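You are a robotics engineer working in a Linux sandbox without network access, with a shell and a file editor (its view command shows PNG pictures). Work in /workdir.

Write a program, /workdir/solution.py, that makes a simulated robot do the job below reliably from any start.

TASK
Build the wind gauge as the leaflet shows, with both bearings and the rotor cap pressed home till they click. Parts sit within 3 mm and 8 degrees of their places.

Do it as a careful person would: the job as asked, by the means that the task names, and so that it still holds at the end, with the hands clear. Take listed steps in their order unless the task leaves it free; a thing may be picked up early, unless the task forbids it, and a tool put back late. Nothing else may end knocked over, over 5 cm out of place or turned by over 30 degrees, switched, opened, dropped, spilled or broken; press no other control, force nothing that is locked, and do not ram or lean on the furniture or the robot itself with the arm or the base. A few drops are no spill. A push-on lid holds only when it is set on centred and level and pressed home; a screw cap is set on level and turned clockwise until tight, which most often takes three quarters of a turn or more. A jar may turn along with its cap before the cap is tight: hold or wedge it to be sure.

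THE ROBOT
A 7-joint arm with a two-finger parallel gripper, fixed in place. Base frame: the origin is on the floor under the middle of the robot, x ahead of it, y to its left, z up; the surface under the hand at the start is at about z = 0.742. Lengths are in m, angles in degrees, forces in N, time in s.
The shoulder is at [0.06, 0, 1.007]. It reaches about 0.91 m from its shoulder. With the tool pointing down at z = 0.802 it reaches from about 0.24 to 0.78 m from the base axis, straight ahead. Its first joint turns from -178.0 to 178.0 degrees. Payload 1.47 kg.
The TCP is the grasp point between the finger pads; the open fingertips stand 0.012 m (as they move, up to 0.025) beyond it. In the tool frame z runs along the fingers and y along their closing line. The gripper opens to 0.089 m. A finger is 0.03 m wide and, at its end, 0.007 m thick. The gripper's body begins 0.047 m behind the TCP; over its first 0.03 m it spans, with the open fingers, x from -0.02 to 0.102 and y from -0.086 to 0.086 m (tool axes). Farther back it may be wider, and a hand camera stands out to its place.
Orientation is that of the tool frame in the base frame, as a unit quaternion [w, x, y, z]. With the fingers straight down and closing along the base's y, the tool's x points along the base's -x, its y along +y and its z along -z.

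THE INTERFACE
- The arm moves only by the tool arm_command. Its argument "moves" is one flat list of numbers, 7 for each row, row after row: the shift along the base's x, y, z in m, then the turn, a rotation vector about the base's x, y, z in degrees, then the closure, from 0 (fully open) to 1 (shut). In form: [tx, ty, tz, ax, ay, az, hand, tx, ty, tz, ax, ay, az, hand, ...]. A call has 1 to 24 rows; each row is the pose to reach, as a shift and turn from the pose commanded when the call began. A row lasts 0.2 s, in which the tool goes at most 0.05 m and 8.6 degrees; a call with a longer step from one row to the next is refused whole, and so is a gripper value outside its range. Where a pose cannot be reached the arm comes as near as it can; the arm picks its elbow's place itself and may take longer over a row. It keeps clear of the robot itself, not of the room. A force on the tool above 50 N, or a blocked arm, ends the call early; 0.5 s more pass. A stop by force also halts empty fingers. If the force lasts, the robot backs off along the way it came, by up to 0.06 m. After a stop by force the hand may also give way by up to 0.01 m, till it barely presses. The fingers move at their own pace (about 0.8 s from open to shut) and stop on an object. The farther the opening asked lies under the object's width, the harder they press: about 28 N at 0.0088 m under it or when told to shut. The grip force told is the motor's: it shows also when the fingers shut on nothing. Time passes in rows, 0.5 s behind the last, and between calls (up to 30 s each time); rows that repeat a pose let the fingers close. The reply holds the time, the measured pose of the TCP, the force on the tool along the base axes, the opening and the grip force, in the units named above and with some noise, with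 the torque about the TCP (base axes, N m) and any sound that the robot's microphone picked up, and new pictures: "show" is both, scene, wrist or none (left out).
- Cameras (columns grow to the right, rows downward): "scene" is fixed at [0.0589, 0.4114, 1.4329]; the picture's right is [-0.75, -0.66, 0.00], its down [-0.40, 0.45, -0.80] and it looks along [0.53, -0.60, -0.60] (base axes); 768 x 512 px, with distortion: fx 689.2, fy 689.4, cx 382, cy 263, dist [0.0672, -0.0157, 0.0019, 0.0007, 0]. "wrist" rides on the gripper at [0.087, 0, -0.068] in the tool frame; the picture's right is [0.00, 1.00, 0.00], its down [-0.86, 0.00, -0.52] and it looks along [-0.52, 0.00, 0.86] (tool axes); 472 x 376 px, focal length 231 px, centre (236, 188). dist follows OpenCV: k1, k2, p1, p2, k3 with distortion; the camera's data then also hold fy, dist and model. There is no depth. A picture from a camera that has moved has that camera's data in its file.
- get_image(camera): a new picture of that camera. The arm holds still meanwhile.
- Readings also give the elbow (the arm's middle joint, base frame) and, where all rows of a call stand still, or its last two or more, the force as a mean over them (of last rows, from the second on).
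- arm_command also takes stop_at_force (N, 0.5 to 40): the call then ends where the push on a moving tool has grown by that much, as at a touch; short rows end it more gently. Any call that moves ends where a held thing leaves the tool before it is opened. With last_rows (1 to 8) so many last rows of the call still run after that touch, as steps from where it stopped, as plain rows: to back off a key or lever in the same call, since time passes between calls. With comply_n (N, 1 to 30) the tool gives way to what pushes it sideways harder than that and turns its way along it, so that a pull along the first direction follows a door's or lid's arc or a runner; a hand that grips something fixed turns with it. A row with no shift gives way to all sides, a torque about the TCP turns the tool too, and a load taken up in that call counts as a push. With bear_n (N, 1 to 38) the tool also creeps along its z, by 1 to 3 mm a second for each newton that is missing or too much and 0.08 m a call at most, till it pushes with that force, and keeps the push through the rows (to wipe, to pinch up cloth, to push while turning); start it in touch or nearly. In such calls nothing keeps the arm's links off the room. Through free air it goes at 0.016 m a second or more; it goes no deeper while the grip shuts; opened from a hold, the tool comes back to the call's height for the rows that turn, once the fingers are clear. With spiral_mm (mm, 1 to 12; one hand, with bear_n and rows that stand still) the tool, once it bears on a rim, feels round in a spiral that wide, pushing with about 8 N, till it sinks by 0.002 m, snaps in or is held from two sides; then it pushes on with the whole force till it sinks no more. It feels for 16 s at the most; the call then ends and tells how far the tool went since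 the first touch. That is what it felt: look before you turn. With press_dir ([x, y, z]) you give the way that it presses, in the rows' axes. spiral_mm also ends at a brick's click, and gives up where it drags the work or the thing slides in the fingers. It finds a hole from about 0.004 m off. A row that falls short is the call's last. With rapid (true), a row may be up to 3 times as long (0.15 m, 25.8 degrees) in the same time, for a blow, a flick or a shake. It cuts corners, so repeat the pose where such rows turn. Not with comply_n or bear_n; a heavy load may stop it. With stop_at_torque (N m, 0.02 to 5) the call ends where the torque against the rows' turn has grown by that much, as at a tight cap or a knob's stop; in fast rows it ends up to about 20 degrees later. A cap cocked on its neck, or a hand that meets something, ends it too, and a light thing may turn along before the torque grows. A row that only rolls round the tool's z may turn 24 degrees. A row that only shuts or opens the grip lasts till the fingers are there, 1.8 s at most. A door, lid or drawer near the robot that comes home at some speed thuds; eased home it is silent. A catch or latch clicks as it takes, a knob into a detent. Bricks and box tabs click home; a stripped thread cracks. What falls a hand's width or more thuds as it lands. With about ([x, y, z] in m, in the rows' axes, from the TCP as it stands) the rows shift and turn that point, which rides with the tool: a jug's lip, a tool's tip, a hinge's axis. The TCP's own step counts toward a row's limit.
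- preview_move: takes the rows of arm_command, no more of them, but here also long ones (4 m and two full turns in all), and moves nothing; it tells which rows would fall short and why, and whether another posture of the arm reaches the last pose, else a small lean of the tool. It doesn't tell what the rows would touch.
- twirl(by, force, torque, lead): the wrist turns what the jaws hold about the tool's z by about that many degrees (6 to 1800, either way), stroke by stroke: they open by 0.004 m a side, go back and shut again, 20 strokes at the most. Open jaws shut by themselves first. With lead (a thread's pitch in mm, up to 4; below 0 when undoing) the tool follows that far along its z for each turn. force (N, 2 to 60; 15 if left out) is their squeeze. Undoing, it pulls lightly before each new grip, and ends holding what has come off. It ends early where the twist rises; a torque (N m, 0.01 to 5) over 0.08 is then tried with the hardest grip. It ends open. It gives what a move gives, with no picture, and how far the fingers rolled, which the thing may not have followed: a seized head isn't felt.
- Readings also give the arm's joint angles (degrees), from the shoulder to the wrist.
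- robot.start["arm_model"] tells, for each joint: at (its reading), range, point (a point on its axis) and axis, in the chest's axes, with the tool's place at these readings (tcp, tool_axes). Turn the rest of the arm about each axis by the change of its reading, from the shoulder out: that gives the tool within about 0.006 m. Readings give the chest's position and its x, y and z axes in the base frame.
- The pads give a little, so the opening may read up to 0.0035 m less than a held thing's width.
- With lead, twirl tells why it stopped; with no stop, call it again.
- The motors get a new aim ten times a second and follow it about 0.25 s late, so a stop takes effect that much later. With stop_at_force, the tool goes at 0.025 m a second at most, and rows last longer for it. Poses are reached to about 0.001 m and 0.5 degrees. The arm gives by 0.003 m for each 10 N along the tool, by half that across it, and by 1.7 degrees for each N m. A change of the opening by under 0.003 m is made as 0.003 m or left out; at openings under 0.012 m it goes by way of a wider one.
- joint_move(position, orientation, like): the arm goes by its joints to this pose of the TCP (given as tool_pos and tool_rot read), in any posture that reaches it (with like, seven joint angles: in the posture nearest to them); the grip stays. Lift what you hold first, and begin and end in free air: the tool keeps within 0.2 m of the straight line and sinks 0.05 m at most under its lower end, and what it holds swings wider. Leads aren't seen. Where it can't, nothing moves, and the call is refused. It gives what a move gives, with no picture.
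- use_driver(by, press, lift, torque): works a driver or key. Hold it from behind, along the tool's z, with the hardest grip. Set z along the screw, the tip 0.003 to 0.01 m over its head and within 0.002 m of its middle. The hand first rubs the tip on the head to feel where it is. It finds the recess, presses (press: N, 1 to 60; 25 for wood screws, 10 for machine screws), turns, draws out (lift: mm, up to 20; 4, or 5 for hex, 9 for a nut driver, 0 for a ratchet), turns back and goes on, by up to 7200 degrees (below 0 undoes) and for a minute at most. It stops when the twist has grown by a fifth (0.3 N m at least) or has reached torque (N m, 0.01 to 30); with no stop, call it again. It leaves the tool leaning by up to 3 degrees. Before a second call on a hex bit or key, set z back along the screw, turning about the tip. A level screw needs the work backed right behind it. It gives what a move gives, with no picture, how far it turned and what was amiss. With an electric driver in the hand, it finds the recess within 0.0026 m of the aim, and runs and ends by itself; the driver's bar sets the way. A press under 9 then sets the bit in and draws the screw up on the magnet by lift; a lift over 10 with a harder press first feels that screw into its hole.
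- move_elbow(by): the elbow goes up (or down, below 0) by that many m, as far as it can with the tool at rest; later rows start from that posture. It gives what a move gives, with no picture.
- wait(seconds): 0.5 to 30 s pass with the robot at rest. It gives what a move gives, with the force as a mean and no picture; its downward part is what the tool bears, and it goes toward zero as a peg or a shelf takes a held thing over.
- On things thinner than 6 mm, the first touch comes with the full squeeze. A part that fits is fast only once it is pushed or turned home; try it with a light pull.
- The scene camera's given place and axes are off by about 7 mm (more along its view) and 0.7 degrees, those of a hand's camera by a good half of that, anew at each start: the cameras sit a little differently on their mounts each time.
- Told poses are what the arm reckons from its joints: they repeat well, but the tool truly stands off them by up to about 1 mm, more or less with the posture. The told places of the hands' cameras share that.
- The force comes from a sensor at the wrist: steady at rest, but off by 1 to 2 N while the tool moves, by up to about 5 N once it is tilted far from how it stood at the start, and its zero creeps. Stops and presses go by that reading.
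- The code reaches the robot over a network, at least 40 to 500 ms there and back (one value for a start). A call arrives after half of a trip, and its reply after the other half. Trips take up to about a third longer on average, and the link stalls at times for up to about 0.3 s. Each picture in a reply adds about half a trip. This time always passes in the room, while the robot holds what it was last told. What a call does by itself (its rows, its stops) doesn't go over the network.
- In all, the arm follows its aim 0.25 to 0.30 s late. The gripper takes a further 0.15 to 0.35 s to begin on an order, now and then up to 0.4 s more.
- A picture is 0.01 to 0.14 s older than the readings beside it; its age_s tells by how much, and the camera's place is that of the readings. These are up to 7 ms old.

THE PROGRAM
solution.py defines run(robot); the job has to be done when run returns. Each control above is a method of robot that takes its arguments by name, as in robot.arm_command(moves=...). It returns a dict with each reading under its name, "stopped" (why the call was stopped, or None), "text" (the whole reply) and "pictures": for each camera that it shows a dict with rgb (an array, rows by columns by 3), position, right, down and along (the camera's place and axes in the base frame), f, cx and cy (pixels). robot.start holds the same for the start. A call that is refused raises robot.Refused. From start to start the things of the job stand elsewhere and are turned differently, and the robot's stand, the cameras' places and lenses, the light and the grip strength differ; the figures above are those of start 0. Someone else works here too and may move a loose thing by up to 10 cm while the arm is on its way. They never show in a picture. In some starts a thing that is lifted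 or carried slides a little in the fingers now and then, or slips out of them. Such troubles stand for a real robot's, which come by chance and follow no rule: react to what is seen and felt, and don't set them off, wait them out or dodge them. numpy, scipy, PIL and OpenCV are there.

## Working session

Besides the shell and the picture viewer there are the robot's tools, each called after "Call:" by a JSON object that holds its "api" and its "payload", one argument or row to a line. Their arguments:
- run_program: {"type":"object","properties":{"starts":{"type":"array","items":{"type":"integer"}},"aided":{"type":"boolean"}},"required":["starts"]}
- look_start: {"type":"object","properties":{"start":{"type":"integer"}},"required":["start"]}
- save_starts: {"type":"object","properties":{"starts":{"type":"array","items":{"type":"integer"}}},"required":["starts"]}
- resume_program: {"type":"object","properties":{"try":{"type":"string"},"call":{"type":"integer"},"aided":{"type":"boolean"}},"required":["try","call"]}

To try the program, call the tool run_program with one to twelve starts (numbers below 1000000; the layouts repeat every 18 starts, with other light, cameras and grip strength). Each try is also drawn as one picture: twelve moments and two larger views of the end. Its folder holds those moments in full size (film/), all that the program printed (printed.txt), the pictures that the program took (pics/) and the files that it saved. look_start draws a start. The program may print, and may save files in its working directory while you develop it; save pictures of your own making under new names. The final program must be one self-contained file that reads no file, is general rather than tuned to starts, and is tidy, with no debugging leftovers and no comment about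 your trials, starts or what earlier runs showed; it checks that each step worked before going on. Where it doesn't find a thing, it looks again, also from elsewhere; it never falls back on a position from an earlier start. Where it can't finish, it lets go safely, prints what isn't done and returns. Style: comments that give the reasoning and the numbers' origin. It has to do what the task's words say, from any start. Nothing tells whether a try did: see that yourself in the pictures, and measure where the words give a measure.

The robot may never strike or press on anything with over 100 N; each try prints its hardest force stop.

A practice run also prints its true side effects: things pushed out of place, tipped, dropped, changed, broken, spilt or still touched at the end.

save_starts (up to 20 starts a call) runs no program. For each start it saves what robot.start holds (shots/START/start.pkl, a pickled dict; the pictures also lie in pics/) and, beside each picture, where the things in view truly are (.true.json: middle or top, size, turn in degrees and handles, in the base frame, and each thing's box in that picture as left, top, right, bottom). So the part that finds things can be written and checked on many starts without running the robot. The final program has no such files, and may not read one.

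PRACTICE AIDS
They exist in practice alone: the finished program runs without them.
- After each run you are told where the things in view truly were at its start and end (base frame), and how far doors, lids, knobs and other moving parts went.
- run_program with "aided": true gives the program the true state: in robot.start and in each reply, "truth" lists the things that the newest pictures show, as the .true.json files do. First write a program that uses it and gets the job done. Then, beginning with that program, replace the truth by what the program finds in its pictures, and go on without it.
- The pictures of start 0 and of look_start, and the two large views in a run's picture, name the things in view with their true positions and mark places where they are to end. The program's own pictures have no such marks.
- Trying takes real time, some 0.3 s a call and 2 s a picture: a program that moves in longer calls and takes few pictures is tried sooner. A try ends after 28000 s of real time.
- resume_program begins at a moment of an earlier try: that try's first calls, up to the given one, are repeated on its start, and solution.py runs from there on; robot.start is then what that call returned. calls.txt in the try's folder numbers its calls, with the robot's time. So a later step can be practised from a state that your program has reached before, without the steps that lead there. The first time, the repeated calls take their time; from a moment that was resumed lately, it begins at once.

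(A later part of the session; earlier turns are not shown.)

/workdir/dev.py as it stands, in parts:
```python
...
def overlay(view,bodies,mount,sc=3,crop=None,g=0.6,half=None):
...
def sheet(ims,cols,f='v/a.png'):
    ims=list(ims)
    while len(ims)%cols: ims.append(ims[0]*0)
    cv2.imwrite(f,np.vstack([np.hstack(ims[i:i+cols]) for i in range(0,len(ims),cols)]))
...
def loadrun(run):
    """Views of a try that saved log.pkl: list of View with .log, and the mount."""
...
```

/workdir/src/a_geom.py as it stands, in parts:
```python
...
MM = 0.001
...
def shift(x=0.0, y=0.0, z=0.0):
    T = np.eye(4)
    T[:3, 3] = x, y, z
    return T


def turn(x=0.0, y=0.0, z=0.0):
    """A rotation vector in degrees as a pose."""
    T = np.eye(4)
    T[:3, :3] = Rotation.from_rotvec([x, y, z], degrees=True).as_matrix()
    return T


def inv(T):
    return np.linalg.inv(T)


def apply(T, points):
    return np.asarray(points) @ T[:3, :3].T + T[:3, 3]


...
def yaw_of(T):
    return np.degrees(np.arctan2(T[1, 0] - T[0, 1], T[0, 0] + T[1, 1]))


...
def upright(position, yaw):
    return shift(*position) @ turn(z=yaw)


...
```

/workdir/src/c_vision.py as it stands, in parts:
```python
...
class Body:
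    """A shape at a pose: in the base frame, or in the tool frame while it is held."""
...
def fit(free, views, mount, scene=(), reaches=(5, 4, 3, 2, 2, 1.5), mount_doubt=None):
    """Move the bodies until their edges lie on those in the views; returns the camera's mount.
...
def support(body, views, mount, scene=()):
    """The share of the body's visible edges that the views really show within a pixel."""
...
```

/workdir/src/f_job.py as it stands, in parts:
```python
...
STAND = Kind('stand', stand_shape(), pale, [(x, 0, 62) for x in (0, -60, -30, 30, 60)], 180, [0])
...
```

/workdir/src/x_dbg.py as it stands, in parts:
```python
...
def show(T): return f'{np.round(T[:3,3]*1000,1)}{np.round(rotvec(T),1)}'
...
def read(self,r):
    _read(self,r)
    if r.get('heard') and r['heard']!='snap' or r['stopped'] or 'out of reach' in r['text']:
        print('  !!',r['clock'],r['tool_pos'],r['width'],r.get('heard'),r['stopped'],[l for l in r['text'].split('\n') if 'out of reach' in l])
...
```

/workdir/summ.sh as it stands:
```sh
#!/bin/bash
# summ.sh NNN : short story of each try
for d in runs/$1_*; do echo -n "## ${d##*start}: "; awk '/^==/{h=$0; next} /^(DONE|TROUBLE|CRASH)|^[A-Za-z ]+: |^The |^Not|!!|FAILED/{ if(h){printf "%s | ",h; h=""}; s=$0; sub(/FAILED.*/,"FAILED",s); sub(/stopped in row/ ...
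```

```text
-----------------------------------------------------------------------------------------------------------------------------------------------------------------------------------------------------------------------------------------------------------------------------------------------------------------------------------------------------------------------------------------------------------------------------------------------------------------------------------------------------------------------------------------------------------------------------------------------------------------------------------------------------------------------------------------------------------------------------------------------------------------------------------------------------------------------------------------------------------------------------------------------------------------------------------------------------------------------------------------------------------------------------------------------------------------------------------------------------------------------------------------------------------------------------------------------------------------------------------------------------------------------------------------------------------------------------------------------------------------------------------------------------------------------------------------------------------------------------------------------------------------------------------------------------------------------------------------------------------------------------------------------------------------------------------------------------------------------------------------------------------------------------------------------------------------------------------------------------------------------------------------------------------------------------------------------------------------------------------------------------------------------------------------------------------------------------------------------------------------------------------------------------------------------------------------------------------------------------------------------------------------------------------------------------------------------------------------------------------------------------------------------------------------------------------------------------------------------------------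----------------------------------------------------------------------------------------------------------------

start 203: the program ran to its end; ended at 943 s after 585 calls; force stops 0; side effects: none; picture: runs/017_start203/film.png
truly, at the start (base frame, m): wind gauge arm middle [0.709, -0.061, 0.779], turned -87.0 degrees; rotor hub middle [0.714, 0.31, 0.772], turned -87.0 degrees; wind scoop middle [0.751, 0.221, 0.758], turned -87.0 degrees; wind scoop middle [0.676, 0.217, 0.758], turned -87.0 degrees; wind scoop middle [0.601, 0.213, 0.758], turned -87.0 degrees; wind vane middle [0.746, -0.347, 0.765], turned -93.0 degrees; tail fin middle [0.673, -0.326, 0.772], turned -93.0 degrees; sealed bearing middle [0.604, -0.302, 0.744], turned -93.0 degrees; sealed bearing middle [0.6, -0.377, 0.744], turned -93.0 degrees; rotor cap middle [0.614, 0.304, 0.745], turned -87.0 degrees; vane parts tray middle [0.676, -0.346, 0.75], turned -93.0 degrees
truly, at the end (base frame, m): wind gauge arm middle [0.709, -0.061, 0.779], turned -87.0 degrees; rotor hub middle [0.703, 0.049, 0.839], turned -86.0 degrees; wind scoop middle [0.714, 0.0, 0.856], turned -86.0 degrees; wind scoop middle [0.655, 0.064, 0.856], turned 154.0 degrees; wind scoop middle [0.74, 0.083, 0.856], turned 34.0 degrees; wind vane middle [0.715, -0.174, 0.832], turned -85.0 degrees; tail fin middle [0.721, -0.245, 0.873], turned -86.0 degrees; sealed bearing middle [0.715, -0.171, 0.827], turned -78.0 degrees; rotor cap middle [0.703, 0.049, 0.87], turned -171.0 degrees; vane parts tray middle [0.676, -0.346, 0.75], turned -93.0 degrees; wind gauge leaflet middle [0.917, -0.11, 0.865], turned -86.0 degrees
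------------------------------------------------------------------------------------------------------------------------------------------------------------------------------------------------------------------------------------------------------------------------------------------------------------------------------------------------------------------------------------------------------------------------------------------------------------------------------------------------------------------------------------------------------------------------------------------------------------------------------------------------------------------------------------------------------------------------------------------------------------------------------------------------------------------------------------------------------------------------------------------------------------------------------------------------------------------------------------------------------------------------------------------------------------------------------------------------------------------------------------------------------------------------------------------------------------------------------------------------------------------------------------------------------------------------------------------------------------------------------------------------------------------------------------------------------------------------------------------------------------------------------------------------------------------------------------------------------------------------------------------------------------------------------------------------------------------------------------------------------------------------------------------------------------------------------------------------------------------------------------------------------------------------------------------------------------------------------------------------------------------------------------------------------------------------------------------------------------------------------------------------------------------------------------------------------------------------------------------------------------------------------------------------------------------------------------------------------------------------------------------------------------------------------------------------------------------------------------------------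---------------------------------------------------------------------------------------------------

start 204: the program ran to its end; ended at 325 s after 187 calls; force stops 0; side effects: none; picture: runs/017_start204/film.png
truly, at the start (base frame, m): wind gauge arm middle [0.666, -0.008, 0.785], turned -89.0 degrees; rotor hub middle [0.686, 0.362, 0.778], turned -89.0 degrees; wind scoop middle [0.72, 0.272, 0.764], turned -89.0 degrees; wind scoop middle [0.645, 0.271, 0.764], turned -89.0 degrees; wind scoop middle [0.57, 0.27, 0.764], turned -89.0 degrees; wind vane middle [0.703, -0.345, 0.771], turned -97.0 degrees; tail fin middle [0.631, -0.319, 0.779], turned -97.0 degrees; sealed bearing middle [0.564, -0.29, 0.75], turned -97.0 degrees; sealed bearing middle [0.555, -0.364, 0.75], turned -97.0 degrees; rotor cap middle [0.586, 0.361, 0.751], turned -89.0 degrees
truly, at the end (base frame, m): wind gauge arm middle [0.666, -0.008, 0.785], turned -89.0 degrees; rotor hub middle [0.686, 0.362, 0.778], turned -89.0 degrees; wind scoop middle [0.72, 0.272, 0.764], turned -89.0 degrees; wind scoop middle [0.645, 0.271, 0.764], turned -89.0 degrees; wind scoop middle [0.57, 0.27, 0.764], turned -89.0 degrees; wind vane middle [0.703, -0.345, 0.771], turned -97.0 degrees; tail fin middle [0.631, -0.319, 0.779], turned -97.0 degrees; sealed bearing middle [0.667, -0.118, 0.833], turned -79.0 degrees; sealed bearing middle [0.664, 0.102, 0.833], turned -51.0 degrees; rotor cap middle [0.586, 0.361, 0.751], turned -89.0 degrees; rotor parts tray middle [0.637, 0.292, 0.756], turned -89.0 degrees; teal t-shirt middle [0.909, 0.34, 0.778], its own corners (two of the hem, then the upper outer ends) [[0.829, 0.344, 0.745], [0.904, 0.363, 0.745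], [0.927, 0.242, 0.744], [0.848, 0.413, 0.746]], the middle of its top edge [1.002, 0.289, 0.745], 17% lying open; washing basket middle [0.9, 0.33, 0.784], turned -89.0 degrees
-------------------------------------------------------------------------------------------------------------------------------------------------------------------------------------------------------------------------------------------------------------------------------------------------------------------------------------------------------------------------------------------------------------------------------------------------------------------------------------------------------------------------------------------------------------------------------------------------------------------------------------------------------------------------------------------------------------------------------------------------------------------------------------------------------------------------------------------------------------------------------------------------------------------------------------------------------------------------------------------------------------------------------------------------------------------------------------------------------------------------------------------------------------------------------------------------------------------------------------------------------------------------------------------------------------------------------------------------------------------------------------------------------------------------------------------------------------------------------------------------------------------------------------------------------------------------------------------------------------------------------------------------------------------------------------------------------------------------------------------------------------------------------------------------------------------------------------------------------------------------------------------------------------------------------------------------------------------------------------------------------------------------------------------------------------------------------------------------------------------------------------------------------------------------------------------------------------------------------------------------------------------------------------------------------------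--------------------------------------------------------------------------------------------------------------------------------------------------------------------------------------------------------------------------------------------------------------------------------------

start 205: the program ran to its end; ended at 779 s after 497 calls; force stops 0; side effects: none; picture: runs/017_start205/film.png
truly, at the start (base frame, m): wind gauge arm middle [0.653, -0.196, 0.78], turned -93.0 degrees; rotor hub middle [0.697, 0.173, 0.773], turned -93.0 degrees; wind scoop middle [0.725, 0.08, 0.759], turned -93.0 degrees; wind scoop middle [0.65, 0.084, 0.759], turned -93.0 degrees; wind scoop middle [0.575, 0.088, 0.759], turned -93.0 degrees; wind vane middle [0.682, -0.529, 0.766], turned -104.0 degrees; tail fin middle [0.614, -0.494, 0.773], turned -104.0 degrees; sealed bearing middle [0.551, -0.458, 0.745], turned -104.0 degrees; sealed bearing middle [0.532, -0.531, 0.745], turned -104.0 degrees; rotor cap middle [0.597, 0.178, 0.746], turned -93.0 degrees; rotor parts tray middle [0.643, 0.105, 0.751], turned -93.0 degrees
truly, at the end (base frame, m): wind gauge arm middle [0.653, -0.196, 0.78], turned -93.0 degrees; rotor hub middle [0.659, -0.086, 0.84], turned -93.0 degrees; wind scoop middle [0.7, -0.057, 0.857], turned 27.0 degrees; wind scoop middle [0.663, -0.136, 0.857], turned -93.0 degrees; wind scoop middle [0.613, -0.065, 0.857], turned 146.0 degrees; wind vane middle [0.648, -0.308, 0.833], turned -93.0 degrees; tail fin middle [0.644, -0.38, 0.874], turned -93.0 degrees; sealed bearing middle [0.648, -0.306, 0.828], turned -88.0 degrees; rotor cap middle [0.659, -0.086, 0.871], turned 180.0 degrees; vane parts tray middle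 [0.613, -0.515, 0.751], turned -104.0 degrees; wind gauge leaflet middle [0.88, -0.271, 0.867], turned -92.0 degrees
--------------------------------------------------------------------------------------------------------------------------------------------------------------------------------------------------------------------------------------------------------------------------------------------------------------------------------------------------------------------------------------------------------------------------------------------------------------------------------------------------------------------------------------------------------------------------------------------------------------------------------------------------------------------------------------------------------------------------------------------------------------------------------------------------------------------------------------------------------------------------------------------------------------------------------------------------------------------------------------------------------------------------------------------------------------------------------------------------------------------------------------------------------------------------------------------------------------------------------------------------------------------------------------------------------------------------------------------------------------------------------------------------------------------------------------------------------------------------------------------------------------------------------------------------------------------------------------------------------------------------------------------------------------------------------------------------------------------------------------------------------------------------------------------------------------------------------------------------------------------------------------------------------------------------------------------------------------------------------------------------------------------------------------------------------------------------------------------------------------------------------------------------------------------------------------------------------------------------------------------------------------------------------------------------------------------------------------------------------------------------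-------------------------------------------------------------------------------------------------------------------------------------------------------------------------------------------------------------------------

start 206: the program ran to its end; ended at 879 s after 504 calls; force stops 0; side effects: none; picture: runs/017_start206/film.png
truly, at the start (base frame, m): wind gauge arm middle [0.692, 0.028, 0.777], turned -82.0 degrees; rotor hub middle [0.663, 0.398, 0.77], turned -82.0 degrees; wind scoop middle [0.708, 0.312, 0.756], turned -82.0 degrees; wind scoop middle [0.634, 0.302, 0.756], turned -82.0 degrees; wind scoop middle [0.56, 0.291, 0.756], turned -82.0 degrees; wind vane middle [0.775, -0.247, 0.763], turned -84.0 degrees; tail fin middle [0.699, -0.237, 0.77], turned -85.0 degrees; sealed bearing middle [0.628, -0.224, 0.742], turned -85.0 degrees; sealed bearing middle [0.635, -0.299, 0.742], turned -85.0 degrees; rotor cap middle [0.564, 0.383, 0.743], turned -82.0 degrees; rotor parts tray middle [0.624, 0.321, 0.748], turned -82.0 degrees
truly, at the end (base frame, m): wind gauge arm middle [0.692, 0.028, 0.777], turned -82.0 degrees; rotor hub middle [0.676, 0.137, 0.837], turned -81.0 degrees; wind scoop middle [0.691, 0.089, 0.854], turned -81.0 degrees; wind scoop middle [0.627, 0.148, 0.854], turned 159.0 degrees; wind scoop middle [0.71, 0.174, 0.854], turned 39.0 degrees; wind vane middle [0.709, -0.084, 0.83], turned -82.0 degrees; tail fin middle [0.718, -0.154, 0.871], turned -82.0 degrees; sealed bearing middle [0.708, -0.081, 0.825], turned -70.0 degrees; sealed bearing middle [0.676, 0.137, 0.825], turned -44.0 degrees; rotor cap middle [0.676, 0.137, 0.868], turned -152.0 degrees; vane parts tray middle [0.706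, -0.257, 0.748], turned -84.0 degrees; wind gauge leaflet middle [0.927, -0.026, 0.863], turned -84.0 degrees
---------------------------------------------------------------------------------------------------------------------------------------------------------------------------------------------------------------------------------------------------------------------------------------------------------------------------------------------------------------------------------------------------------------------------------------------------------------------------------------------------------------------------------------------------------------------------------------------------------------------------------------------------------------------------------------------------------------------------------------------------------------------------------------------------------------------------------------------------------------------------------------------------------------------------------------------------------------------------------------------------------------------------------------------------------------------------------------------------------------------------------------------------------------------------------------------------------------------------------------------------------------------------------------------------------------------------------------------------------------------------------------------------------------------------------------------------------------------------------------------------------------------------------------------------------------------------------------------------------------------------------------------------------------------------------------------------------------------------------------------------------------------------------------------------------------------------------------------------------------------------------------------------------------------------------------------------------------------------------------------------------------------------------------------------------------------------------------------------------------------------------------------------------------------------------------------------------------------------------------------------------------------------------------------------------------------------------------------------------------------------------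------------------------------------------------------------------------------------------------------------------------------------------------------------------------------------------------------------------
```

```bash
cd /workdir && ./summ.sh 017 | cut -c1-700; for s in 16 202 204; do echo "# $s"; grep -v '^      D\|^\.\|^---' runs/017_start$s/printed.txt | tail -14 | cut -c1-400; done
```

```text
## 103: == vane bearing 171.0 | vane bearing: the bearing is not where it was. | == fin 776.1 | DONE 866.2 | 
## 110: == fin 834.7 | DONE 911.9 | 
## 144: == fin 771.0 | DONE 851.9 | 
## 16: == rotor bearing 75.4 |  !! 124.2 [0.6398, 0.1826, 0.9649] 0.0 thud row 11: the held thing left the tool; the commanded pose is now the measured one [] | rotor bearing: the part slipped out of the fingers. | == vane bearing 235.6 | TROUBLE the vane bearing does not click home | 
## 200: == fin 867.5 | DONE 980.4 | 
## 201: == fin 907.1 | DONE 1009.3 | 
## 202: TROUBLE the stand was not found | 
## 203: == rotor bearing 78.3 | rotor bearing: the bearing is not where it was. | == fin 787.8 |  FAILED |  FAILED |  FAILED | DONE 943.2 | 
## 204: == hub 256.6 |  !! 270.7 [0.6776, 0.3498, 0.9298] 0.0888 None None ['out of reach, approached as far as the arm can: row 4 (row 4: joint 1 at its end (1 is at the shoulder); short by 0. | hub: a pose is out of reach. |  !! 283.2 [0.6766, 0.349, 0.9294] 0.0888 None None ['out of reach, approached as far as the arm can: row 4 (row 4: joint 1 at its end (1 is at the shoulder); short by 0.0 | hub: a pose is out of reach. |  !! 295.5 [0.6764, 0.3498, 0.9296] 0.0888 None None ['out of reach, approached as far as the arm can: row 4 (row 4: joint 1 at its end (1 is at the shoulder); short by 0. | hub: a pose is out of reach. |  !! 307.9 [0.6769, 0.35, 0.929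] 0.0888 None None ['out of reach, 
## 205: == fin 696.1 | DONE 778.9 | 
## 206: == fin 798.2 | DONE 879.3 | 
## 9: == fin 713.8 | DONE 799.6 | 
# 16
  found [0.3]  found [0.33]  places [0.74, 0.73, 0.68, 0.51]
  found [0.2, 0.14]  found [0.21, 0.16]  found [0.7]  T tilt 180 err [-0.2  0.6 -1. ] -0.0
  clutter [0.01 0.01 0.02 0.02 0.02 0.02 0.02 0.01 0.02 0.02 0.01 0.01 0.01] outward 13  grasp 13 0 [0.362, 0.553] [0.034, 0.074]
  near 0.98  T tilt 180 err [-0.4  0.3 -0.5] -0.0
  near 0.96  T tilt 180 err [-0.1  0.2 -0.5] -0.0
  T tilt 180 err [-0.3 -0.2 -0.5] -0.0
   stand 0.77   held [ 0.  -0.   0.3] [-0.1  0.5  0. ] 0.96  T tilt 180 err [ 0.4  0.3 -0.3] 0.0
   stand 0.78   held [ 0.  -0.1  0. ] [-0.   0.2 -0. ] 0.96  T tilt 180 err [-0.1  0.4 -0.4] 0.0
  in  . . . . . . [ 0.8  0.3 -0.5]F[-0.5 -0.1  1.2] [ 0.8  0.3 -0.5]F[-1.8 -0.1  3.8]
   stand 0.71  result [-0.  -0.1 -1. ][-1.3  1.2  0. ] 0.86  T tilt 180 err [-0.3 -0.2 -0.9] 0.0
   stand 0.79  press [-1. -5. 42.] [] [ 0.5 -7.5 -3.6]
   stand 0.77  press [-1. -5. 42.] [] [ 0.6 -6.8 -3.7]
   stand 0.76  press [-2. -6. 43.] [] [ 0.7 -6.6 -3.1]
TROUBLE the vane bearing does not click home
# 202
stand [0.84, 0.4, 0.13, 0.78, 0.3, 0.44, 0.36, 0.24, 0.27]
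mount [2.7 2.3 4.3][ 0.1  0.3 -1.7] stand [682.    0.5 755.2][ -0.    0.  -86.2] [0.67, 0.84, 0.23, 0.76, 0.44, 0.22, 0.74]
  T tilt 0 err [-0.   3.5  6.2] 1.8
stand [0.82, 0.41, 0.32, 0.65, 0.4, 0.45, 0.24, 0.23, 0.19]
mount [2.5 2.2 3.2][ 0.   0.3 -1.9] stand [682.    0.4 756.1][ -0.   0. -86.] [0.68, 0.73, 0.25, 0.7, 0.43, 0.14, 0.73]
  T tilt 0 err [-0.   3.4  7.1] 2.0
stand [0.73, 0.34, 0.34, 0.79, 0.31, 0.1]
mount [0.8 3.  1.9][ 0.1  0.7 -2.2] stand [681.9   0.9 757.7][  0.    0.  -85.6] [0.59, 0.84, 0.23, 0.77, 0.53, 0.17, 0.66]
  T tilt 0 err [-0.1  3.9  8.7] 2.4
TROUBLE the stand was not found
# 204
hub: a pose is out of reach.
  found [0.85]  T tilt 0 err [-0.3  0.3  0.6] -0.3
  clutter [0] outward -1  grasp -1 9 [0.606, 0.506] [0.137, 0.068]
  !! 295.5 [0.6764, 0.3498, 0.9296] 0.0888 None None ['out of reach, approached as far as the arm can: row 4 (row 4: joint 1 at its end (1 is at the shoulder); short by 0.012 m and 2.0 degrees)']
hub: a pose is out of reach.
  found [0.84]  T tilt 0 err [-0.4  0.3  0.4] -0.3
  clutter [0] outward -1  grasp -1 9 [0.606, 0.506] [0.137, 0.068]
  !! 307.9 [0.6769, 0.35, 0.929] 0.0888 None None ['out of reach, approached as far as the arm can: row 4 (row 4: joint 1 at its end (1 is at the shoulder); short by 0.012 m and 2.0 degrees)']
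hub: a pose is out of reach.
  found [0.86]  T tilt 0 err [-0.5  0.4  0.6] -0.3
  clutter [0] outward -1  grasp -1 9 [0.606, 0.506] [0.138, 0.068]
  !! 320.4 [0.6766, 0.3498, 0.9304] 0.0888 None None ['out of reach, approached as far as the arm can: row 4 (row 4: joint 1 at its end (1 is at the shoulder); short by 0.012 m and 2.0 degrees)']
hub: a pose is out of reach.
TROUBLE the hub could not be set in
```

```bash
cd /workdir && grep -v '^\.\|^---' runs/017_start16/printed.txt | sed -n 4,50p | cut -c1-220 | grep -v 'D wind s\|D rotor\|D tail\|D vane\|D wind v'; echo; grep -v '^      D\|^\.\|^---' runs/017_start203/printed.txt | tail -24 | cut -c1-330
cat > t.py <<'E'
exec(open('dev.py').read())
vs,m=loadrun('runs/017_start16')
ims=[]
for i,v in enumerate(vs):
    if v.log.get('what')=='grip':
        for w in (vs[i-3],vs[i-1],v):
            ims.append(overlay(w,[],m,4,crop=(v.tool@v.log['held'])[:3,3],g=0.7,half=50))
sheet(ims,3)
vs,m=loadrun('runs/017_start204')
for v in vs[:42]: print(v.log['tag'][:25],np.round(v.log['q']),end=' ; ')
E
python t.py
```

```text
== rotor bearing 75.4
  places [0.67, 0.66, 0.65, 0.56]
  found [0.27, 0.24, 0.22]  found [0.38, 0.23, 0.17]  found [0.71, 0.63, 0.29]  T tilt 0 err [-0.2 -0.1 -0.9] 0.0
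  clutter [0.07 0.09 0.09 0.09 0.08 0.04 0.01 0.01 0.02 0.02 0.01 0.03 0.07] outward -21  grasp -6 0 [0.532, 0.57] [0.185, 0.074]
  near 0.92  T tilt 0 err [-0.2  0.  -1. ] 0.0
  near 0.96  T tilt 0 err [-0.2  0.1 -0.4] 0.0
  T tilt 0 err [-0.2  0.1 -0.4] 0.0
  !! 124.2 [0.6398, 0.1826, 0.9649] 0.0 thud stopped in row 11: the held thing left the tool; the commanded pose is now the measured one []
rotor bearing: the part slipped out of the fingers.
      D wind gauge arm [0.661, 0.148, 0.792] -81.0 0
      D sealed bearing [0.609, -0.145, 0.757] -76.0 0
      D sealed bearing [0.487, 0.095, 0.753] 72.0 180
   stand 0.82  result [-0.1  0.3 -0.5][ 0.1  0.1 -0. ] 0.34  T tilt 180 err [155.9 162.   86.7] -0.0
  found [0.3, 0.18, 0.17, 0.17]  found [0.72, 0.28, 0.27]  T tilt 0 err [-0.2 -0.3 -0.8] 0.0
  clutter [0.09 0.11 0.11 0.1  0.07 0.04 0.01 0.   0.   0.   0.01 0.04 0.09] outward -15  grasp -15 0 [0.492, 0.57] [0.12, 0.074]
  near 0.91  T tilt 0 err [-0.3 -0.3 -0.6] 0.0
  near 0.98  T tilt 0 err [-0.2 -0.4 -0.4] 0.0
  T tilt 0 err [-0.2 -0.1 -0.4] 0.0
   stand 0.8   held [0.2 0.2 4.2] [-0.   0.9  0. ] 0.92  T tilt 0 err [-0.4  0.2 -0.2] 0.0
   stand 0.78   held [ 0.1 -0.3  0.1] [0.1 0.5 0. ] 0.95  T tilt 0 err [-0.1  0.1 -0.3] -0.0
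  in  . . . . [ 0.2 -0.1  0.8]F[1.4 1.4 0.7] [ 0.4 -0.2  0.8]F[-0.2  0.3  2.4] [ 0.5 -0.1  0.7]F[-0.5 -0.2  4.2]
   stand 0.78  result [ 0.1 -0.4 -0.4][-1.5  0.8  0. ] 0.81  T tilt 0 err [-0.7 -0.4 -1.3] -0.0
   stand 0.81  press [-1. -1. 30.] ['thud', 'snap'] [-1.  -0.  -1.5]
== vane bearing 235.6
  found [0.3]  found [0.33]  places [0.74, 0.73, 0.68, 0.51]
  found [0.2, 0.14]  found [0.21, 0.16]  found [0.7]  T tilt 180 err [-0.2  0.6 -1. ] -0.0
  clutter [0.01 0.01 0.02 0.02 0.02 0.02 0.02 0.01 0.02 0.02 0.01 0.01 0.01] outward 13  grasp 13 0 [0.362, 0.553] [0.034, 0.074]
  near 0.98  T tilt 180 err [-0.4  0.3 -0.5] -0.0
  near 0.96  T tilt 180 err [-0.1  0.2 -0.5] -0.0
  T tilt 180 err [-0.3 -0.2 -0.5] -0.0
   stand 0.77   held [ 0.  -0.   0.3] [-0.1  0.5  0. ] 0.96  T tilt 180 err [ 0.4  0.3 -0.3] 0.0
   stand 0.78   held [ 0.  -0.1  0. ] [-0.   0.2 -0. ] 0.96  T tilt 180 err [-0.1  0.4 -0.4] 0.0
  in  . . . . . . [ 0.8  0.3 -0.5]F[-0.5 -0.1  1.2] [ 0.8  0.3 -0.5]F[-1.8 -0.1  3.8]
   stand 0.71  result [-0.  -0.1 -1. ][-1.3  1.2  0. ] 0.86  T tilt 180 err [-0.3 -0.2 -0.9] 0.0
   stand 0.79  press [-1. -5. 42.] [] [ 0.5 -7.5 -3.6]
   stand 0.77  press [-1. -5. 42.] [] [ 0.6 -6.8 -3.7]
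   stand 0.76  press [-2. -6. 43.] [] [ 0.7 -6.6 -3.1]
TROUBLE the vane bearing does not click home

   stand 0.56   held [-0.2 -0.5 -0.3] [ 0.1 -0.3  0.1] 0.83  T tilt 1 err [ 0.1 -0.8 -2.9] -0.2
  in  . . . [ 0.3 -0.3 23.9]F[ 0.5 -0.7  1.6] [ 0.7 -0.9 21.1]F[ 1.1 -1.3  2.6] [ 0.6 -0.7 20.4]F[ 1.  -0.8  0.4] . . . . . . [ 1.  -0.9 -0.6]F[-0.4 -0.2  1.9] [ 1.  -0.9 -0.6]F[-0.9 -0.   4.4]
   stand 0.66  result [ 0.3  0.4 -0.2][-0.2 -0.4 -0.4] 0.76  T tilt 0 err [ 0.2 -0.9 -2. ] -0.3
== fin 787.8
  places [0.74, 0.04, 0.04, 0.03]
  found [0.84, 0.22, 0.12, 0.06, 0.05]  T tilt 0 err [-0.3 -0.1 -1.3] 0.2
  grasp 0 6 [0.606, 0.629] [0.023, 0.072]
  near 0.98  T tilt 0 err [-0.3 -0.5 -1.3] -0.1
  near 0.91  T tilt 0 err [-0.6 -1.3 -0.9] 0.6
  T tilt 0 err [-0.4 -1.4 -1. ] -0.4
   stand 0.85   vane 0.86   held [ 0. -0.  0.] [ 0.1 -0.   0. ] 0.93  T tilt 0 err [-0.5 -1.3 -1.1] -0.3
   stand 0.82   vane 0.82   held [ 0.   0.1 -0. ] [ 0. -0. -0.] 0.93  T tilt 2 err [ 0.  -1.4 -1.2] -0.4
  FAILED  . . . [-0.3 -1.2 10.3]F[-0.1 -1.6  1.8] [-0.4 -1.4 10.2]F[-0.1 -1.8  3.2] [-0.4 -1.5 10. ]F[-0.1 -2.   3.1] [-0.5 -1.6  9.9]F[-0.1 -2.1  2.9] [-0.4 -1.9  9.4]F[-0.2 -1.7  2.8] [-0.6 -2.7  8.6]F[-0.3 -1.7  3.3]
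   stand 0.81   vane 0.83   held [ 0. -0.  0.] [-0.  -0.  -0.1] 0.96  T tilt 2 err [-0.3 -1.2 -0.9] 0.2
   stand 0.72   vane 0.86   held [ 0.   0.2 -0. ] [-0.   0.   0.1] 0.97  T tilt 3 err [ 0.  -1.6 -0.3] -0.2
  FAILED  . . . [ 0.2 -1.1 10.6]F[-0.1 -1.7  1.6] [ 0.2 -1.4 10.2]F[-0.2 -1.8  2.8] [ 0.6 -2.1  9.4]F[ 0.  -2.   3.7] [ 0.5 -2.3  9.2]F[ 0.1 -2.2  3.5] [ 0.5 -2.7  8.9]F[ 0.  -1.7  3.1] [ 0.5 -2.9  8.7]F[ 0.1 -2.   2.8]
   stand 0.81   vane 0.77   held [ 0.  -0.2  0. ] [ 0.  -0.  -0.2] 0.95  T tilt 2 err [-0.1 -1.4 -0.7] 0.1
   stand 0.77   vane 0.96   held [ 0.  -0.1 -0. ] [-0.   0.  -0.1] 0.96  T tilt 3 err [-0.5 -1.6 -1.1] 0.1
  FAILED  . . . [-0.4 -0.6 10.6]F[ 0.3 -0.6  2.2] [-0.4 -0.7 10.4]F[ 0.1 -0.6  3.7] [-0.4 -0.6 10.4]F[ 0.2 -0.6  3.7] [-0.4 -0.6 10.4]F[ 0.2 -0.6  3.6] [-0.4 -0.6 10.4]F[ 0.2 -0.5  3.7] [-0.4 -0.5 10.4]F[ 0.2 -0.5  3.7]
   stand 0.85   vane 0.81   held [0.  0.2 0. ] [ 0.  -0.   0.3] 0.95  T tilt 3 err [ 0.2 -1.8 -1.3] -0.6
   stand 0.82   vane 0.93   held [ 0.  -0.2 -0. ] [ 0.   0.  -0.3] 0.98  T tilt 3 err [ 0.1 -0.9 -0.8] 0.2
  in  . . . [ 0.5 -0.1 10.4]F[ 0.2 -1.   1.3] . . . . [ 0.6 -0.6  1.7]F[ 0.4 -2.6  1.9] [ 0.5 -1.2  1. ]F[ 0.6 -2.3  3.4]
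   stand 0.7   vane 0.75  result [-0.9  0.3  0.3][ 0.3 -0.6 -0.9] 0.84  T tilt 3 err [-0.4  0.5 -2. ] -0.6
DONE 943.2
look_at<survey<find_stand [ 32.  -1.  -7. 113.  -0.  40.   0.] ; look_at<survey<find_stand [ 14.  -1. -22. 113.  -0.  40.   0.] ; look_at<survey<find_stand [ -4.  -1. -36. 113.  -1.  40.   0.] ; look_at<calibrate<find_st [ 14.   5. -15. 117.   2.  33.  -2.] ; look_at<calibrate<find_st [  8.  30.  -0.  84.   0.  66. -79.] ; look_at<calibrate<find_st [   6.   12.    7.  115.  -21.   38. -129.] ; look_at<calibrate<find_st [  3.  32. -14.  82.   8.  68.  -5.] ; look_at<calibrate<find_st [ 21.  32. -33.  87.   7.  64.  78.] ; look_at<calibrate<find_st [ 26.  18. -40. 109.  28.  48. 128.] ; look_at<calibrate<find_st [ 55.  28. -41.  98. -30.  62. 103.] ; look_at<look_twice<find<p [ 43. -24. -73. 141. -57.  23.  42.] ; look_at<look_twice<find<p [ 28. -27. -75. 141. -60.  25.  43.] ; pick<set_in<do<build [ 102.  -52. -120.   86.  -47.   69.   26.] ; pick<set_in<do<build [ 104.  -58. -124.   88.  -52.   63.   28.] ; pick<set_in<do<build [ 104.  -58. -124.   88.  -52.   63.   28.] ; line_up<place<set_in<do [ 146.  -53. -114.   84.  -49.   75.   27.] ; line_up<place<set_in<do [ 146.  -54. -114.   85.  -50.   74.   28.] ; look_at<inspect<set_in<do [ 152.  -34. -122.   96.  -53.   68.   96.] ; look_at<inspect<set_in<do [ 142.  -48. -110.   86.  -48.   74.   27.] ; press<do<build<run [ 146.  -52. -113.   83.  -48.   77.   26.] ; look_at<look_twice<find<p [ 48. -39. -69. 145. -70.  35.  49.] ; look_at<look_twice<find<p [ 32. -43. -70. 145. -73.  38.  51.] ; pick<set_in<do<build [ 100.  -52. -112.   96.  -52.   69.   30.] ; pick<set_in<do<build [ 102.  -58. -118.   97.  -58.   62.   33.] ; pick<set_in<do<build [ 102.  -58. -118.   97.  -58.   62.   33.] ; line_up<place<set_in<do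 [ 125.  -56. -111.   82.  -52.   77.   28.] ; line_up<place<set_in<do [ 125.  -56. -112.   83.  -53.   76.   28.] ; look_at<inspect<set_in<do [ 131.  -37. -120.   94.  -55.   70.   97.] ; look_at<inspect<set_in<do [ 121.  -51. -107.   85.  -52.   76.   28.] ; press<do<build<run [ 126.  -55. -110.   81.  -51.   79.   27.] ; look_at<look_twice<find<p [ 146.  -42. -100.  117.  -71.   40.   46.] ; look_at<look_twice<find<p [ 131.  -42. -100.  117.  -71.   39.   46.] ; dump<set_in<do<build [175. -71. -94.  60. -77.  86.  26.] ; look_at<look_twice<find<p [145. -69. -85. 116. -92.  64.  50.] ; look_at<look_twice<find<p [130. -69. -84. 116. -92.  64.  50.] ; dump<set_in<do<build [175. -70. -95.  60. -75.  86.  26.] ; look_at<look_twice<find<p [145. -68. -85. 116. -91.  64.  50.] ; look_at<look_twice<find<p [130. -68. -85. 116. -92.  64.  50.] ; dump<set_in<do<build [175. -70. -96.  60. -75.  85.  26.] ; look_at<look_twice<find<p [145. -68. -85. 116. -91.  63.  50.] ; look_at<look_twice<find<p [130. -67. -85. 116. -91.  63.  50.] ; dump<set_in<do<build [175. -70. -96.  61. -75.  85.  26.] ; 
```

View /workdir/v/a.png

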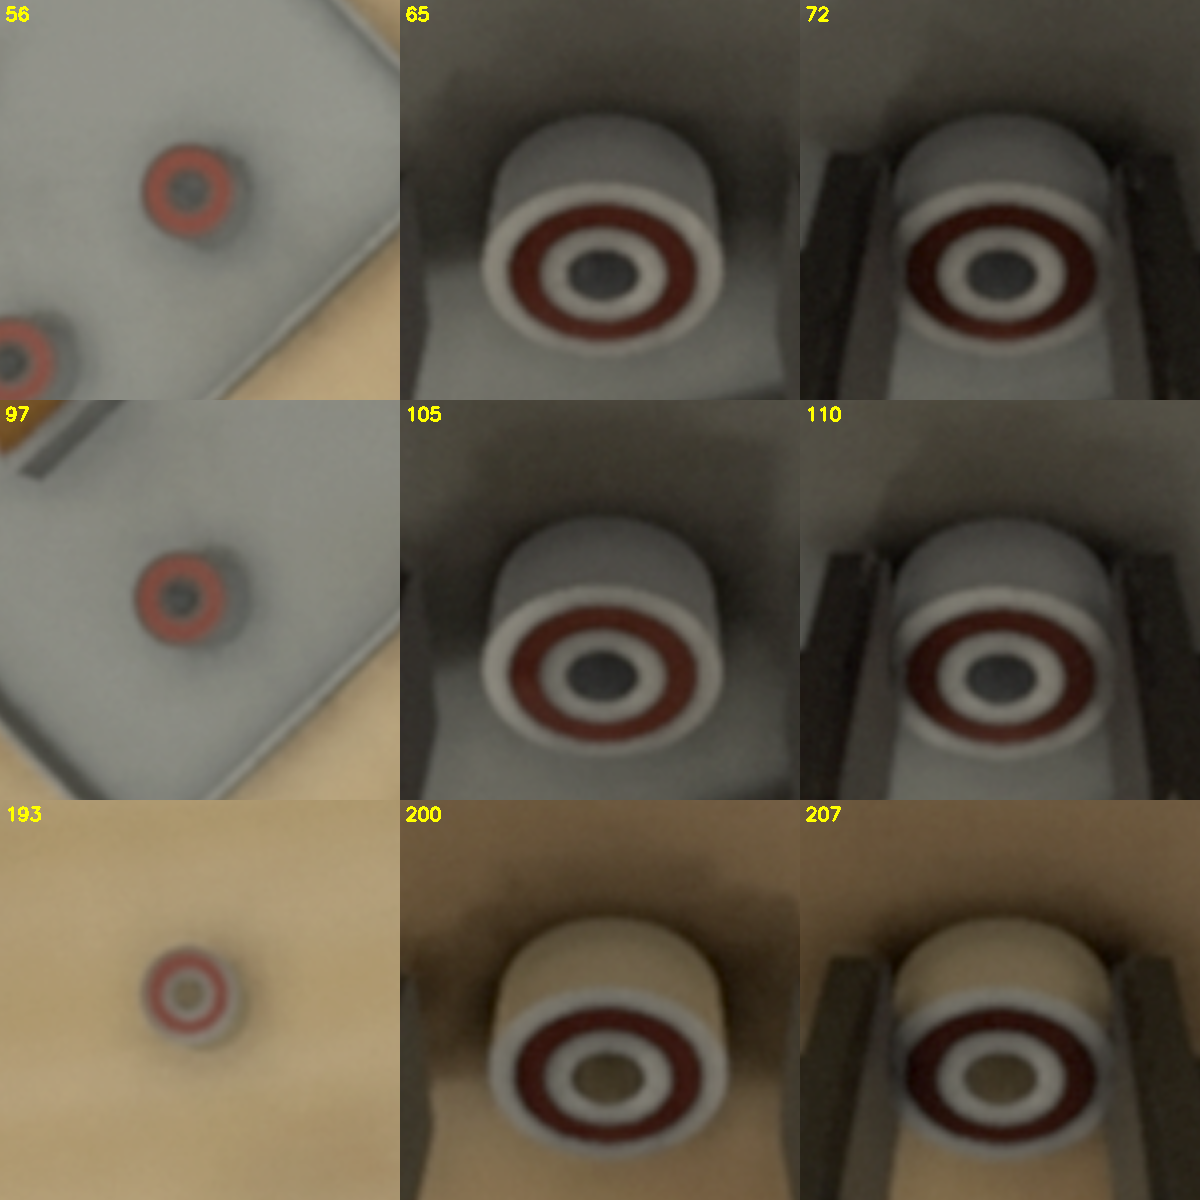

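```bash
cd /workdir && cat > t.py <<'E'
exec(open('trk.py').read().split("if __name")[0])
import time
rng=np.random.default_rng(0)
def seq(cv,st):
    s=Body(STAND.shape,st.copy()); free=[(s,(10,10,10,0,0,5))]
    fit(free,cv[:1],np.eye(4),reaches=(12,8,6,4,3))
    mm=np.eye(4); order=[0,3,6,1,4,2,5]
    for n in range(2,8):
        mm=fit(free,[cv[i] for i in order[:n]],mm,reaches=(12,8,5,3),mount_doubt=(3,3,3,.15,.15,.15))
    mm=fit(free,cv,mm,mount_doubt=(5,5,5,.6,.6,.6))
    return mm,s
def multi(cv,st):
    res=[]
    for off in ((0,0,0),(0,0,-7),(0,0,7),(6,0,0),(-6,0,0),(0,6,0),(0,-6,0)):
        s=Body(STAND.shape,st.copy()); free=[(s,(10,10,10,0,0,5))]; mm=shift(*np.array(off)*MM)
        fit(free,cv[:1],mm,reaches=(12,8,6,4,3))
        mm=fit(free,cv,mm,reaches=(14, 14, 12, 10, 8, 8, 6, 6),mount_doubt=(5,5,5,.05,.05,.05))
        mm=fit(free,cv,mm,reaches=(5, 4, 4, 3, 3, 2, 2, 1.5, 1.5),mount_doubt=(5,5,5,.6,.6,.6))
        sc=[support(s,[v],mm) for v in cv]
        res.append((min(sc),mm,s))
        if min(sc)>0.6*max(sc): break
    print(len(res),end=' ')
    return max(res,key=lambda r:r[0])[1:]
for d in sorted(glob.glob('runs/017_*')):
    vs,m=loadrun(d)
    cv=[v for v in vs if 'calibrate' in v.log['tag']][:7]
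    t=[t for t in cv[0].log['truth'] if t['name'].endswith('arm')][0]
    st=upright(np.array(t['centre'])-[0,0,.046],t['yaw'])
    print(d[9:],end=' ')
    for f in (seq,multi):
        t0=time.time(); mm,s=f(cv,st)
        print(show(mm),np.round([support(s,[v],mm) for v in cv],2),round(time.time()-t0,1),end=' | ')
    print()
E
python t.py
```

```text
start103 [ 2.15 -4.81  4.58] [-0.15 -0.32 -0.27] [0.88 0.84 0.76 0.8  0.83 0.77 0.95] 1.4 | 1 [ 2.15 -4.85  4.62] [-0.16 -0.31 -0.28] [0.88 0.84 0.74 0.81 0.83 0.76 0.96] 1.2 | 
start110 [ 3.67  1.7  -2.29] [-0.53 -0.24  0.13] [0.89 0.86 0.74 0.83 0.84 0.73 0.96] 1.4 | 1 [ 3.66  1.61 -2.2 ] [-0.55 -0.24  0.13] [0.89 0.86 0.72 0.83 0.84 0.72 0.96] 1.2 | 
start144 [ 2.69  2.22 -3.12] [ 0.16 -0.28  0.29] [0.92 0.83 0.71 0.8  0.78 0.75 0.93] 1.4 | 1 [ 2.67  2.19 -3.09] [ 0.15 -0.28  0.28] [0.92 0.83 0.7  0.81 0.78 0.75 0.93] 1.2 | 
start16 [ 4.23 -0.58 -2.76] [-0.16  0.01 -0.09] [0.89 0.84 0.66 0.77 0.75 0.6  0.95] 1.3 | 1 [ 4.22 -0.6  -2.74] [-0.16  0.02 -0.09] [0.89 0.84 0.67 0.77 0.75 0.6  0.95] 1.1 | 
start200 [ 4.46  0.38 -1.98] [-0.07  0.27  0.1 ] [0.88 0.88 0.75 0.83 0.81 0.77 0.95] 1.4 | 1 [ 4.46  0.33 -1.92] [-0.08  0.27  0.1 ] [0.88 0.88 0.75 0.83 0.81 0.76 0.95] 1.2 | 
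start201 [ 5.24  0.14 -3.35] [-0.33 -0.13 -0.08] [0.85 0.84 0.66 0.79 0.85 0.76 0.94] 1.4 | 1 [ 5.23  0.08 -3.29] [-0.34 -0.12 -0.08] [0.85 0.84 0.64 0.8  0.85 0.75 0.94] 1.2 | 
start202 [ 7.78  1.   11.5 ] [-0.02 -0.45  0.08] [0.88 0.83 0.72 0.84 0.85 0.81 0.94] 1.4 | 1 [ 7.76  0.97 11.52] [-0.02 -0.45  0.08] [0.88 0.83 0.71 0.85 0.85 0.81 0.94] 1.2 | 
start203 [-0.09 -2.94 -4.  ] [ 0.22 -0.28 -0.19] [0.87 0.85 0.71 0.75 0.78 0.67 0.95] 1.4 | 1 [-0.09 -2.97 -3.96] [ 0.21 -0.27 -0.19] [0.87 0.85 0.71 0.75 0.78 0.67 0.95] 1.2 | 
start204 [2.92 0.13 2.33] [ 0.15  0.11 -0.32] [0.89 0.89 0.74 0.8  0.86 0.8  0.96] 1.4 | 1 [2.92 0.08 2.39] [ 0.14  0.11 -0.32] [0.89 0.89 0.72 0.81 0.85 0.78 0.96] 1.2 | 
start205 [ 1.67  1.89 -4.56] [ 0.1  -0.23 -0.26] [0.92 0.84 0.69 0.86 0.83 0.78 0.96] 1.4 | 1 [ 1.66  1.82 -4.51] [ 0.08 -0.22 -0.26] [0.92 0.84 0.68 0.86 0.83 0.79 0.96] 1.2 | 
start206 [-0.07 -1.01 -0.05] [-0.23  0.32  0.38] [0.89 0.84 0.73 0.8  0.79 0.73 0.96] 1.4 | 1 [-0.08 -1.06 -0.  ] [-0.24  0.32  0.37] [0.89 0.84 0.73 0.8  0.79 0.72 0.96] 1.2 | 
start9 [-0.02  2.44 -5.36] [-0.31  0.01  0.06] [0.87 0.81 0.67 0.81 0.85 0.81 0.95] 1.4 | 1 [-0.02  2.39 -5.3 ] [-0.32  0.01  0.06] [0.87 0.81 0.67 0.81 0.85 0.81 0.95] 1.2 | 
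```

```bash
cd /workdir && python - <<'E'
s=open('t.py').read().split("for d in sorted")[0].replace("    print(len(res),end=' ')\n","")
s+='''
ok={'seq':[],'multi':[]}
for d in sorted(glob.glob('runs/017_*')):
    vs,m=loadrun(d)
    cv=[v for v in vs if 'calibrate' in v.log['tag']][:7]
    t=[t for t in cv[0].log['truth'] if t['name'].endswith('arm')][0]
    st=upright(np.array(t['centre'])-[0,0,.046],t['yaw'])
    m,s0=seq(cv,st); cams=[v.camera@m for v in cv]
    for k in range(5):
        e=shift(*rng.normal(0,[6,6,9])*MM)@turn(*rng.normal(0,.4,3))
        for v,c in zip(cv,cams): v.camera=c@inv(e)
        st1=upright(s0.pose[:3,3]-cv[0].camera[:3,:3]@e[:3,3]+rng.normal(0,3*MM,3),yaw_of(s0.pose)+rng.normal(0,1))
        for f in (seq,multi):
            mm,s=f(cv,st1); good=np.linalg.norm((mm-e)[:3,3])<1*MM; ok[f.__name__].append(good)
            if not good: print(d,f.__name__,show(e),np.round([support(s,[v],mm) for v in cv],2))
print({k:np.mean(v) for k,v in ok.items()})
'''
open('t.py','w').write(s)
E
python t.py
```

```text
runs/017_start103 multi [-7.55  9.08 12.11] [ 0.31  0.11 -0.13] [0.64 0.34 0.23 0.81 0.17 0.13 0.13]
runs/017_start16 seq [-11.67  -7.85   9.78] [-0.02 -0.11  0.66] [0.87 0.16 0.27 0.78 0.16 0.13 0.16]
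runs/017_start200 multi [ -0.46 -12.1   -5.84] [ 0.27 -0.2   0.54] [0.88 0.21 0.24 0.24 0.46 0.17 0.95]
runs/017_start201 seq [16.53  6.25 -7.03] [-0.53 -0.39 -0.01] [0.69 0.19 0.15 0.83 0.4  0.24 0.21]
runs/017_start201 multi [16.53  6.25 -7.03] [-0.53 -0.39 -0.01] [0.67 0.22 0.26 0.81 0.44 0.25 0.42]
runs/017_start202 multi [7.22 3.82 5.03] [-1.51  0.1  -0.01] [0.42 0.2  0.29 0.61 0.49 0.19 0.69]
runs/017_start203 multi [-9.17 12.16 -3.56] [-0.35  0.59 -0.02] [0.82 0.48 0.14 0.78 0.25 0.23 0.33]
runs/017_start203 multi [-8.25 11.99  8.52] [-0.15 -0.33 -0.39] [0.57 0.39 0.26 0.78 0.15 0.19 0.14]
runs/017_start203 multi [-6.53 -8.87 -7.8 ] [ 0.05 -0.32 -0.19] [0.87 0.2  0.21 0.78 0.41 0.18 0.47]
runs/017_start204 multi [-8.94  8.3   9.75] [-0.12  0.84 -0.14] [0.89 0.77 0.65 0.8  0.64 0.4  0.95]
runs/017_start205 multi [ -7.78 -11.63  -9.44] [0.46 0.43 0.13] [0.71 0.1  0.22 0.24 0.27 0.1  0.83]
runs/017_start205 seq [-15.04  -5.15  -1.71] [0.61 0.06 0.56] [0.9  0.1  0.13 0.69 0.5  0.31 0.36]
runs/017_start205 multi [-15.04  -5.15  -1.71] [0.61 0.06 0.56] [0.55 0.13 0.15 0.36 0.14 0.16 0.39]
{'seq': 0.95, 'multi': 0.8333333333333334}
```

```bash
cd /workdir && cat > t.py <<'E'
exec(open('dev.py').read())
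for s in range(18):
    T={}
    for f in glob.glob(f'shots/{s}/pics/*.true.json')+glob.glob(f'shots/{s+108}/pics/*.true.json')+glob.glob(f'shots/{s+126}/pics/*.true.json'):
        j=json.load(open(f)); j=j if isinstance(j,list) else j.get('things',j)
        for t in j: T[t['name']]=t
    st=T['wind gauge arm']; P=upright(np.array(st['centre'])-[0,0,.046],st['yaw'])
    print(s,np.round(st['centre'][:2],2),{k[-12:]:(apply(inv(P),t['centre']).round(3).tolist(),round(t['yaw']-st['yaw'])) for k,t in T.items() if 'leaf' in k or 'tray' in k or 'basket' in k})
print({k:t.get('size') for k,t in T.items()})
ims=[cv2.resize(cv2.imread(glob.glob(f'shots/{s}/pics/*scene.png')[0]),(512,341)) for s in (1,5,9,13,16,7)]
sheet(ims,3)
E
python t.py
```

```text
0 [ 0.64 -0.19] {'e parts tray': ([0.31, -0.057, 0.029], 4), 'r parts tray': ([-0.3, -0.024, 0.027], 0)}
1 [ 0.65 -0.18] {}
2 [ 0.65 -0.08] {'e parts tray': ([0.333, -0.023, 0.023], -6)}
3 [ 0.66 -0.17] {'r parts tray': ([-0.299, -0.027, 0.017], 0)}
4 [ 0.68 -0.  ] {'e parts tray': ([0.286, -0.037, 0.02], -3), 'r parts tray': ([-0.301, -0.025, 0.017], 0)}
5 [ 0.71 -0.06] {'r parts tray': ([-0.3, -0.025, 0.024], 0)}
6 [ 0.67 -0.01] {'e parts tray': ([0.33, -0.038, 0.008], -8), 'r parts tray': ([-0.3, -0.024, 0.017], 0)}
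7 [ 0.65 -0.2 ] {'e parts tray': ([0.321, -0.022, 0.014], -11), 'r parts tray': ([-0.3, -0.026, 0.017], 0)}
8 [0.69 0.03] {'e parts tray': ([0.284, -0.026, 0.021], -3), 'r parts tray': ([-0.3, -0.027, 0.011], 0)}
9 [ 0.64 -0.28] {'r parts tray': ([-0.3, -0.023, 0.006], 0)}
10 [ 0.66 -0.05] {'r parts tray': ([-0.299, -0.026, 0.017], 0)}
11 [ 0.64 -0.22] {'e parts tray': ([0.185, -0.028, 0.022], 4), 'r parts tray': ([-0.3, -0.027, 0.017], 0)}
12 [0.68 0.  ] {'e parts tray': ([0.299, -0.06, 0.017], 13)}
13 [0.7  0.07] {'e parts tray': ([0.287, -0.045, 0.017], -7)}
14 [ 0.69 -0.18] {'e parts tray': ([0.307, -0.04, 0.017], -17)}
15 [ 0.68 -0.12] {'e parts tray': ([0.288, -0.038, 0.019], 5), 'r parts tray': ([-0.3, -0.025, 0.017], 0)}
16 [0.66 0.15] {'e parts tray': ([0.315, -0.019, 0.026], 5), 'r parts tray': ([-0.3, -0.026, 0.027], 0)}
17 [ 0.66 -0.19] {'r parts tray': ([-0.301, -0.026, 0.016], 0), 'e parts tray': ([0.32, -0.031, 0.017], 5)}
{'wind gauge arm': [0.26, 0.11, 0.092], 'rotor hub': [0.048, 0.047, 0.062], 'wind scoop': [0.082, 0.027, 0.042], 'wind vane': [0.161, 0.024, 0.048], 'tail fin': [0.06, 0.003, 0.065], 'sealed bearing': [0.03, 0.03, 0.014], 'rotor cap': [0.03, 0.03, 0.016], 'rotor parts tray': [0.22, 0.25, 0.034], 'vane parts tray': [0.22, 0.25, 0.034]}
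```

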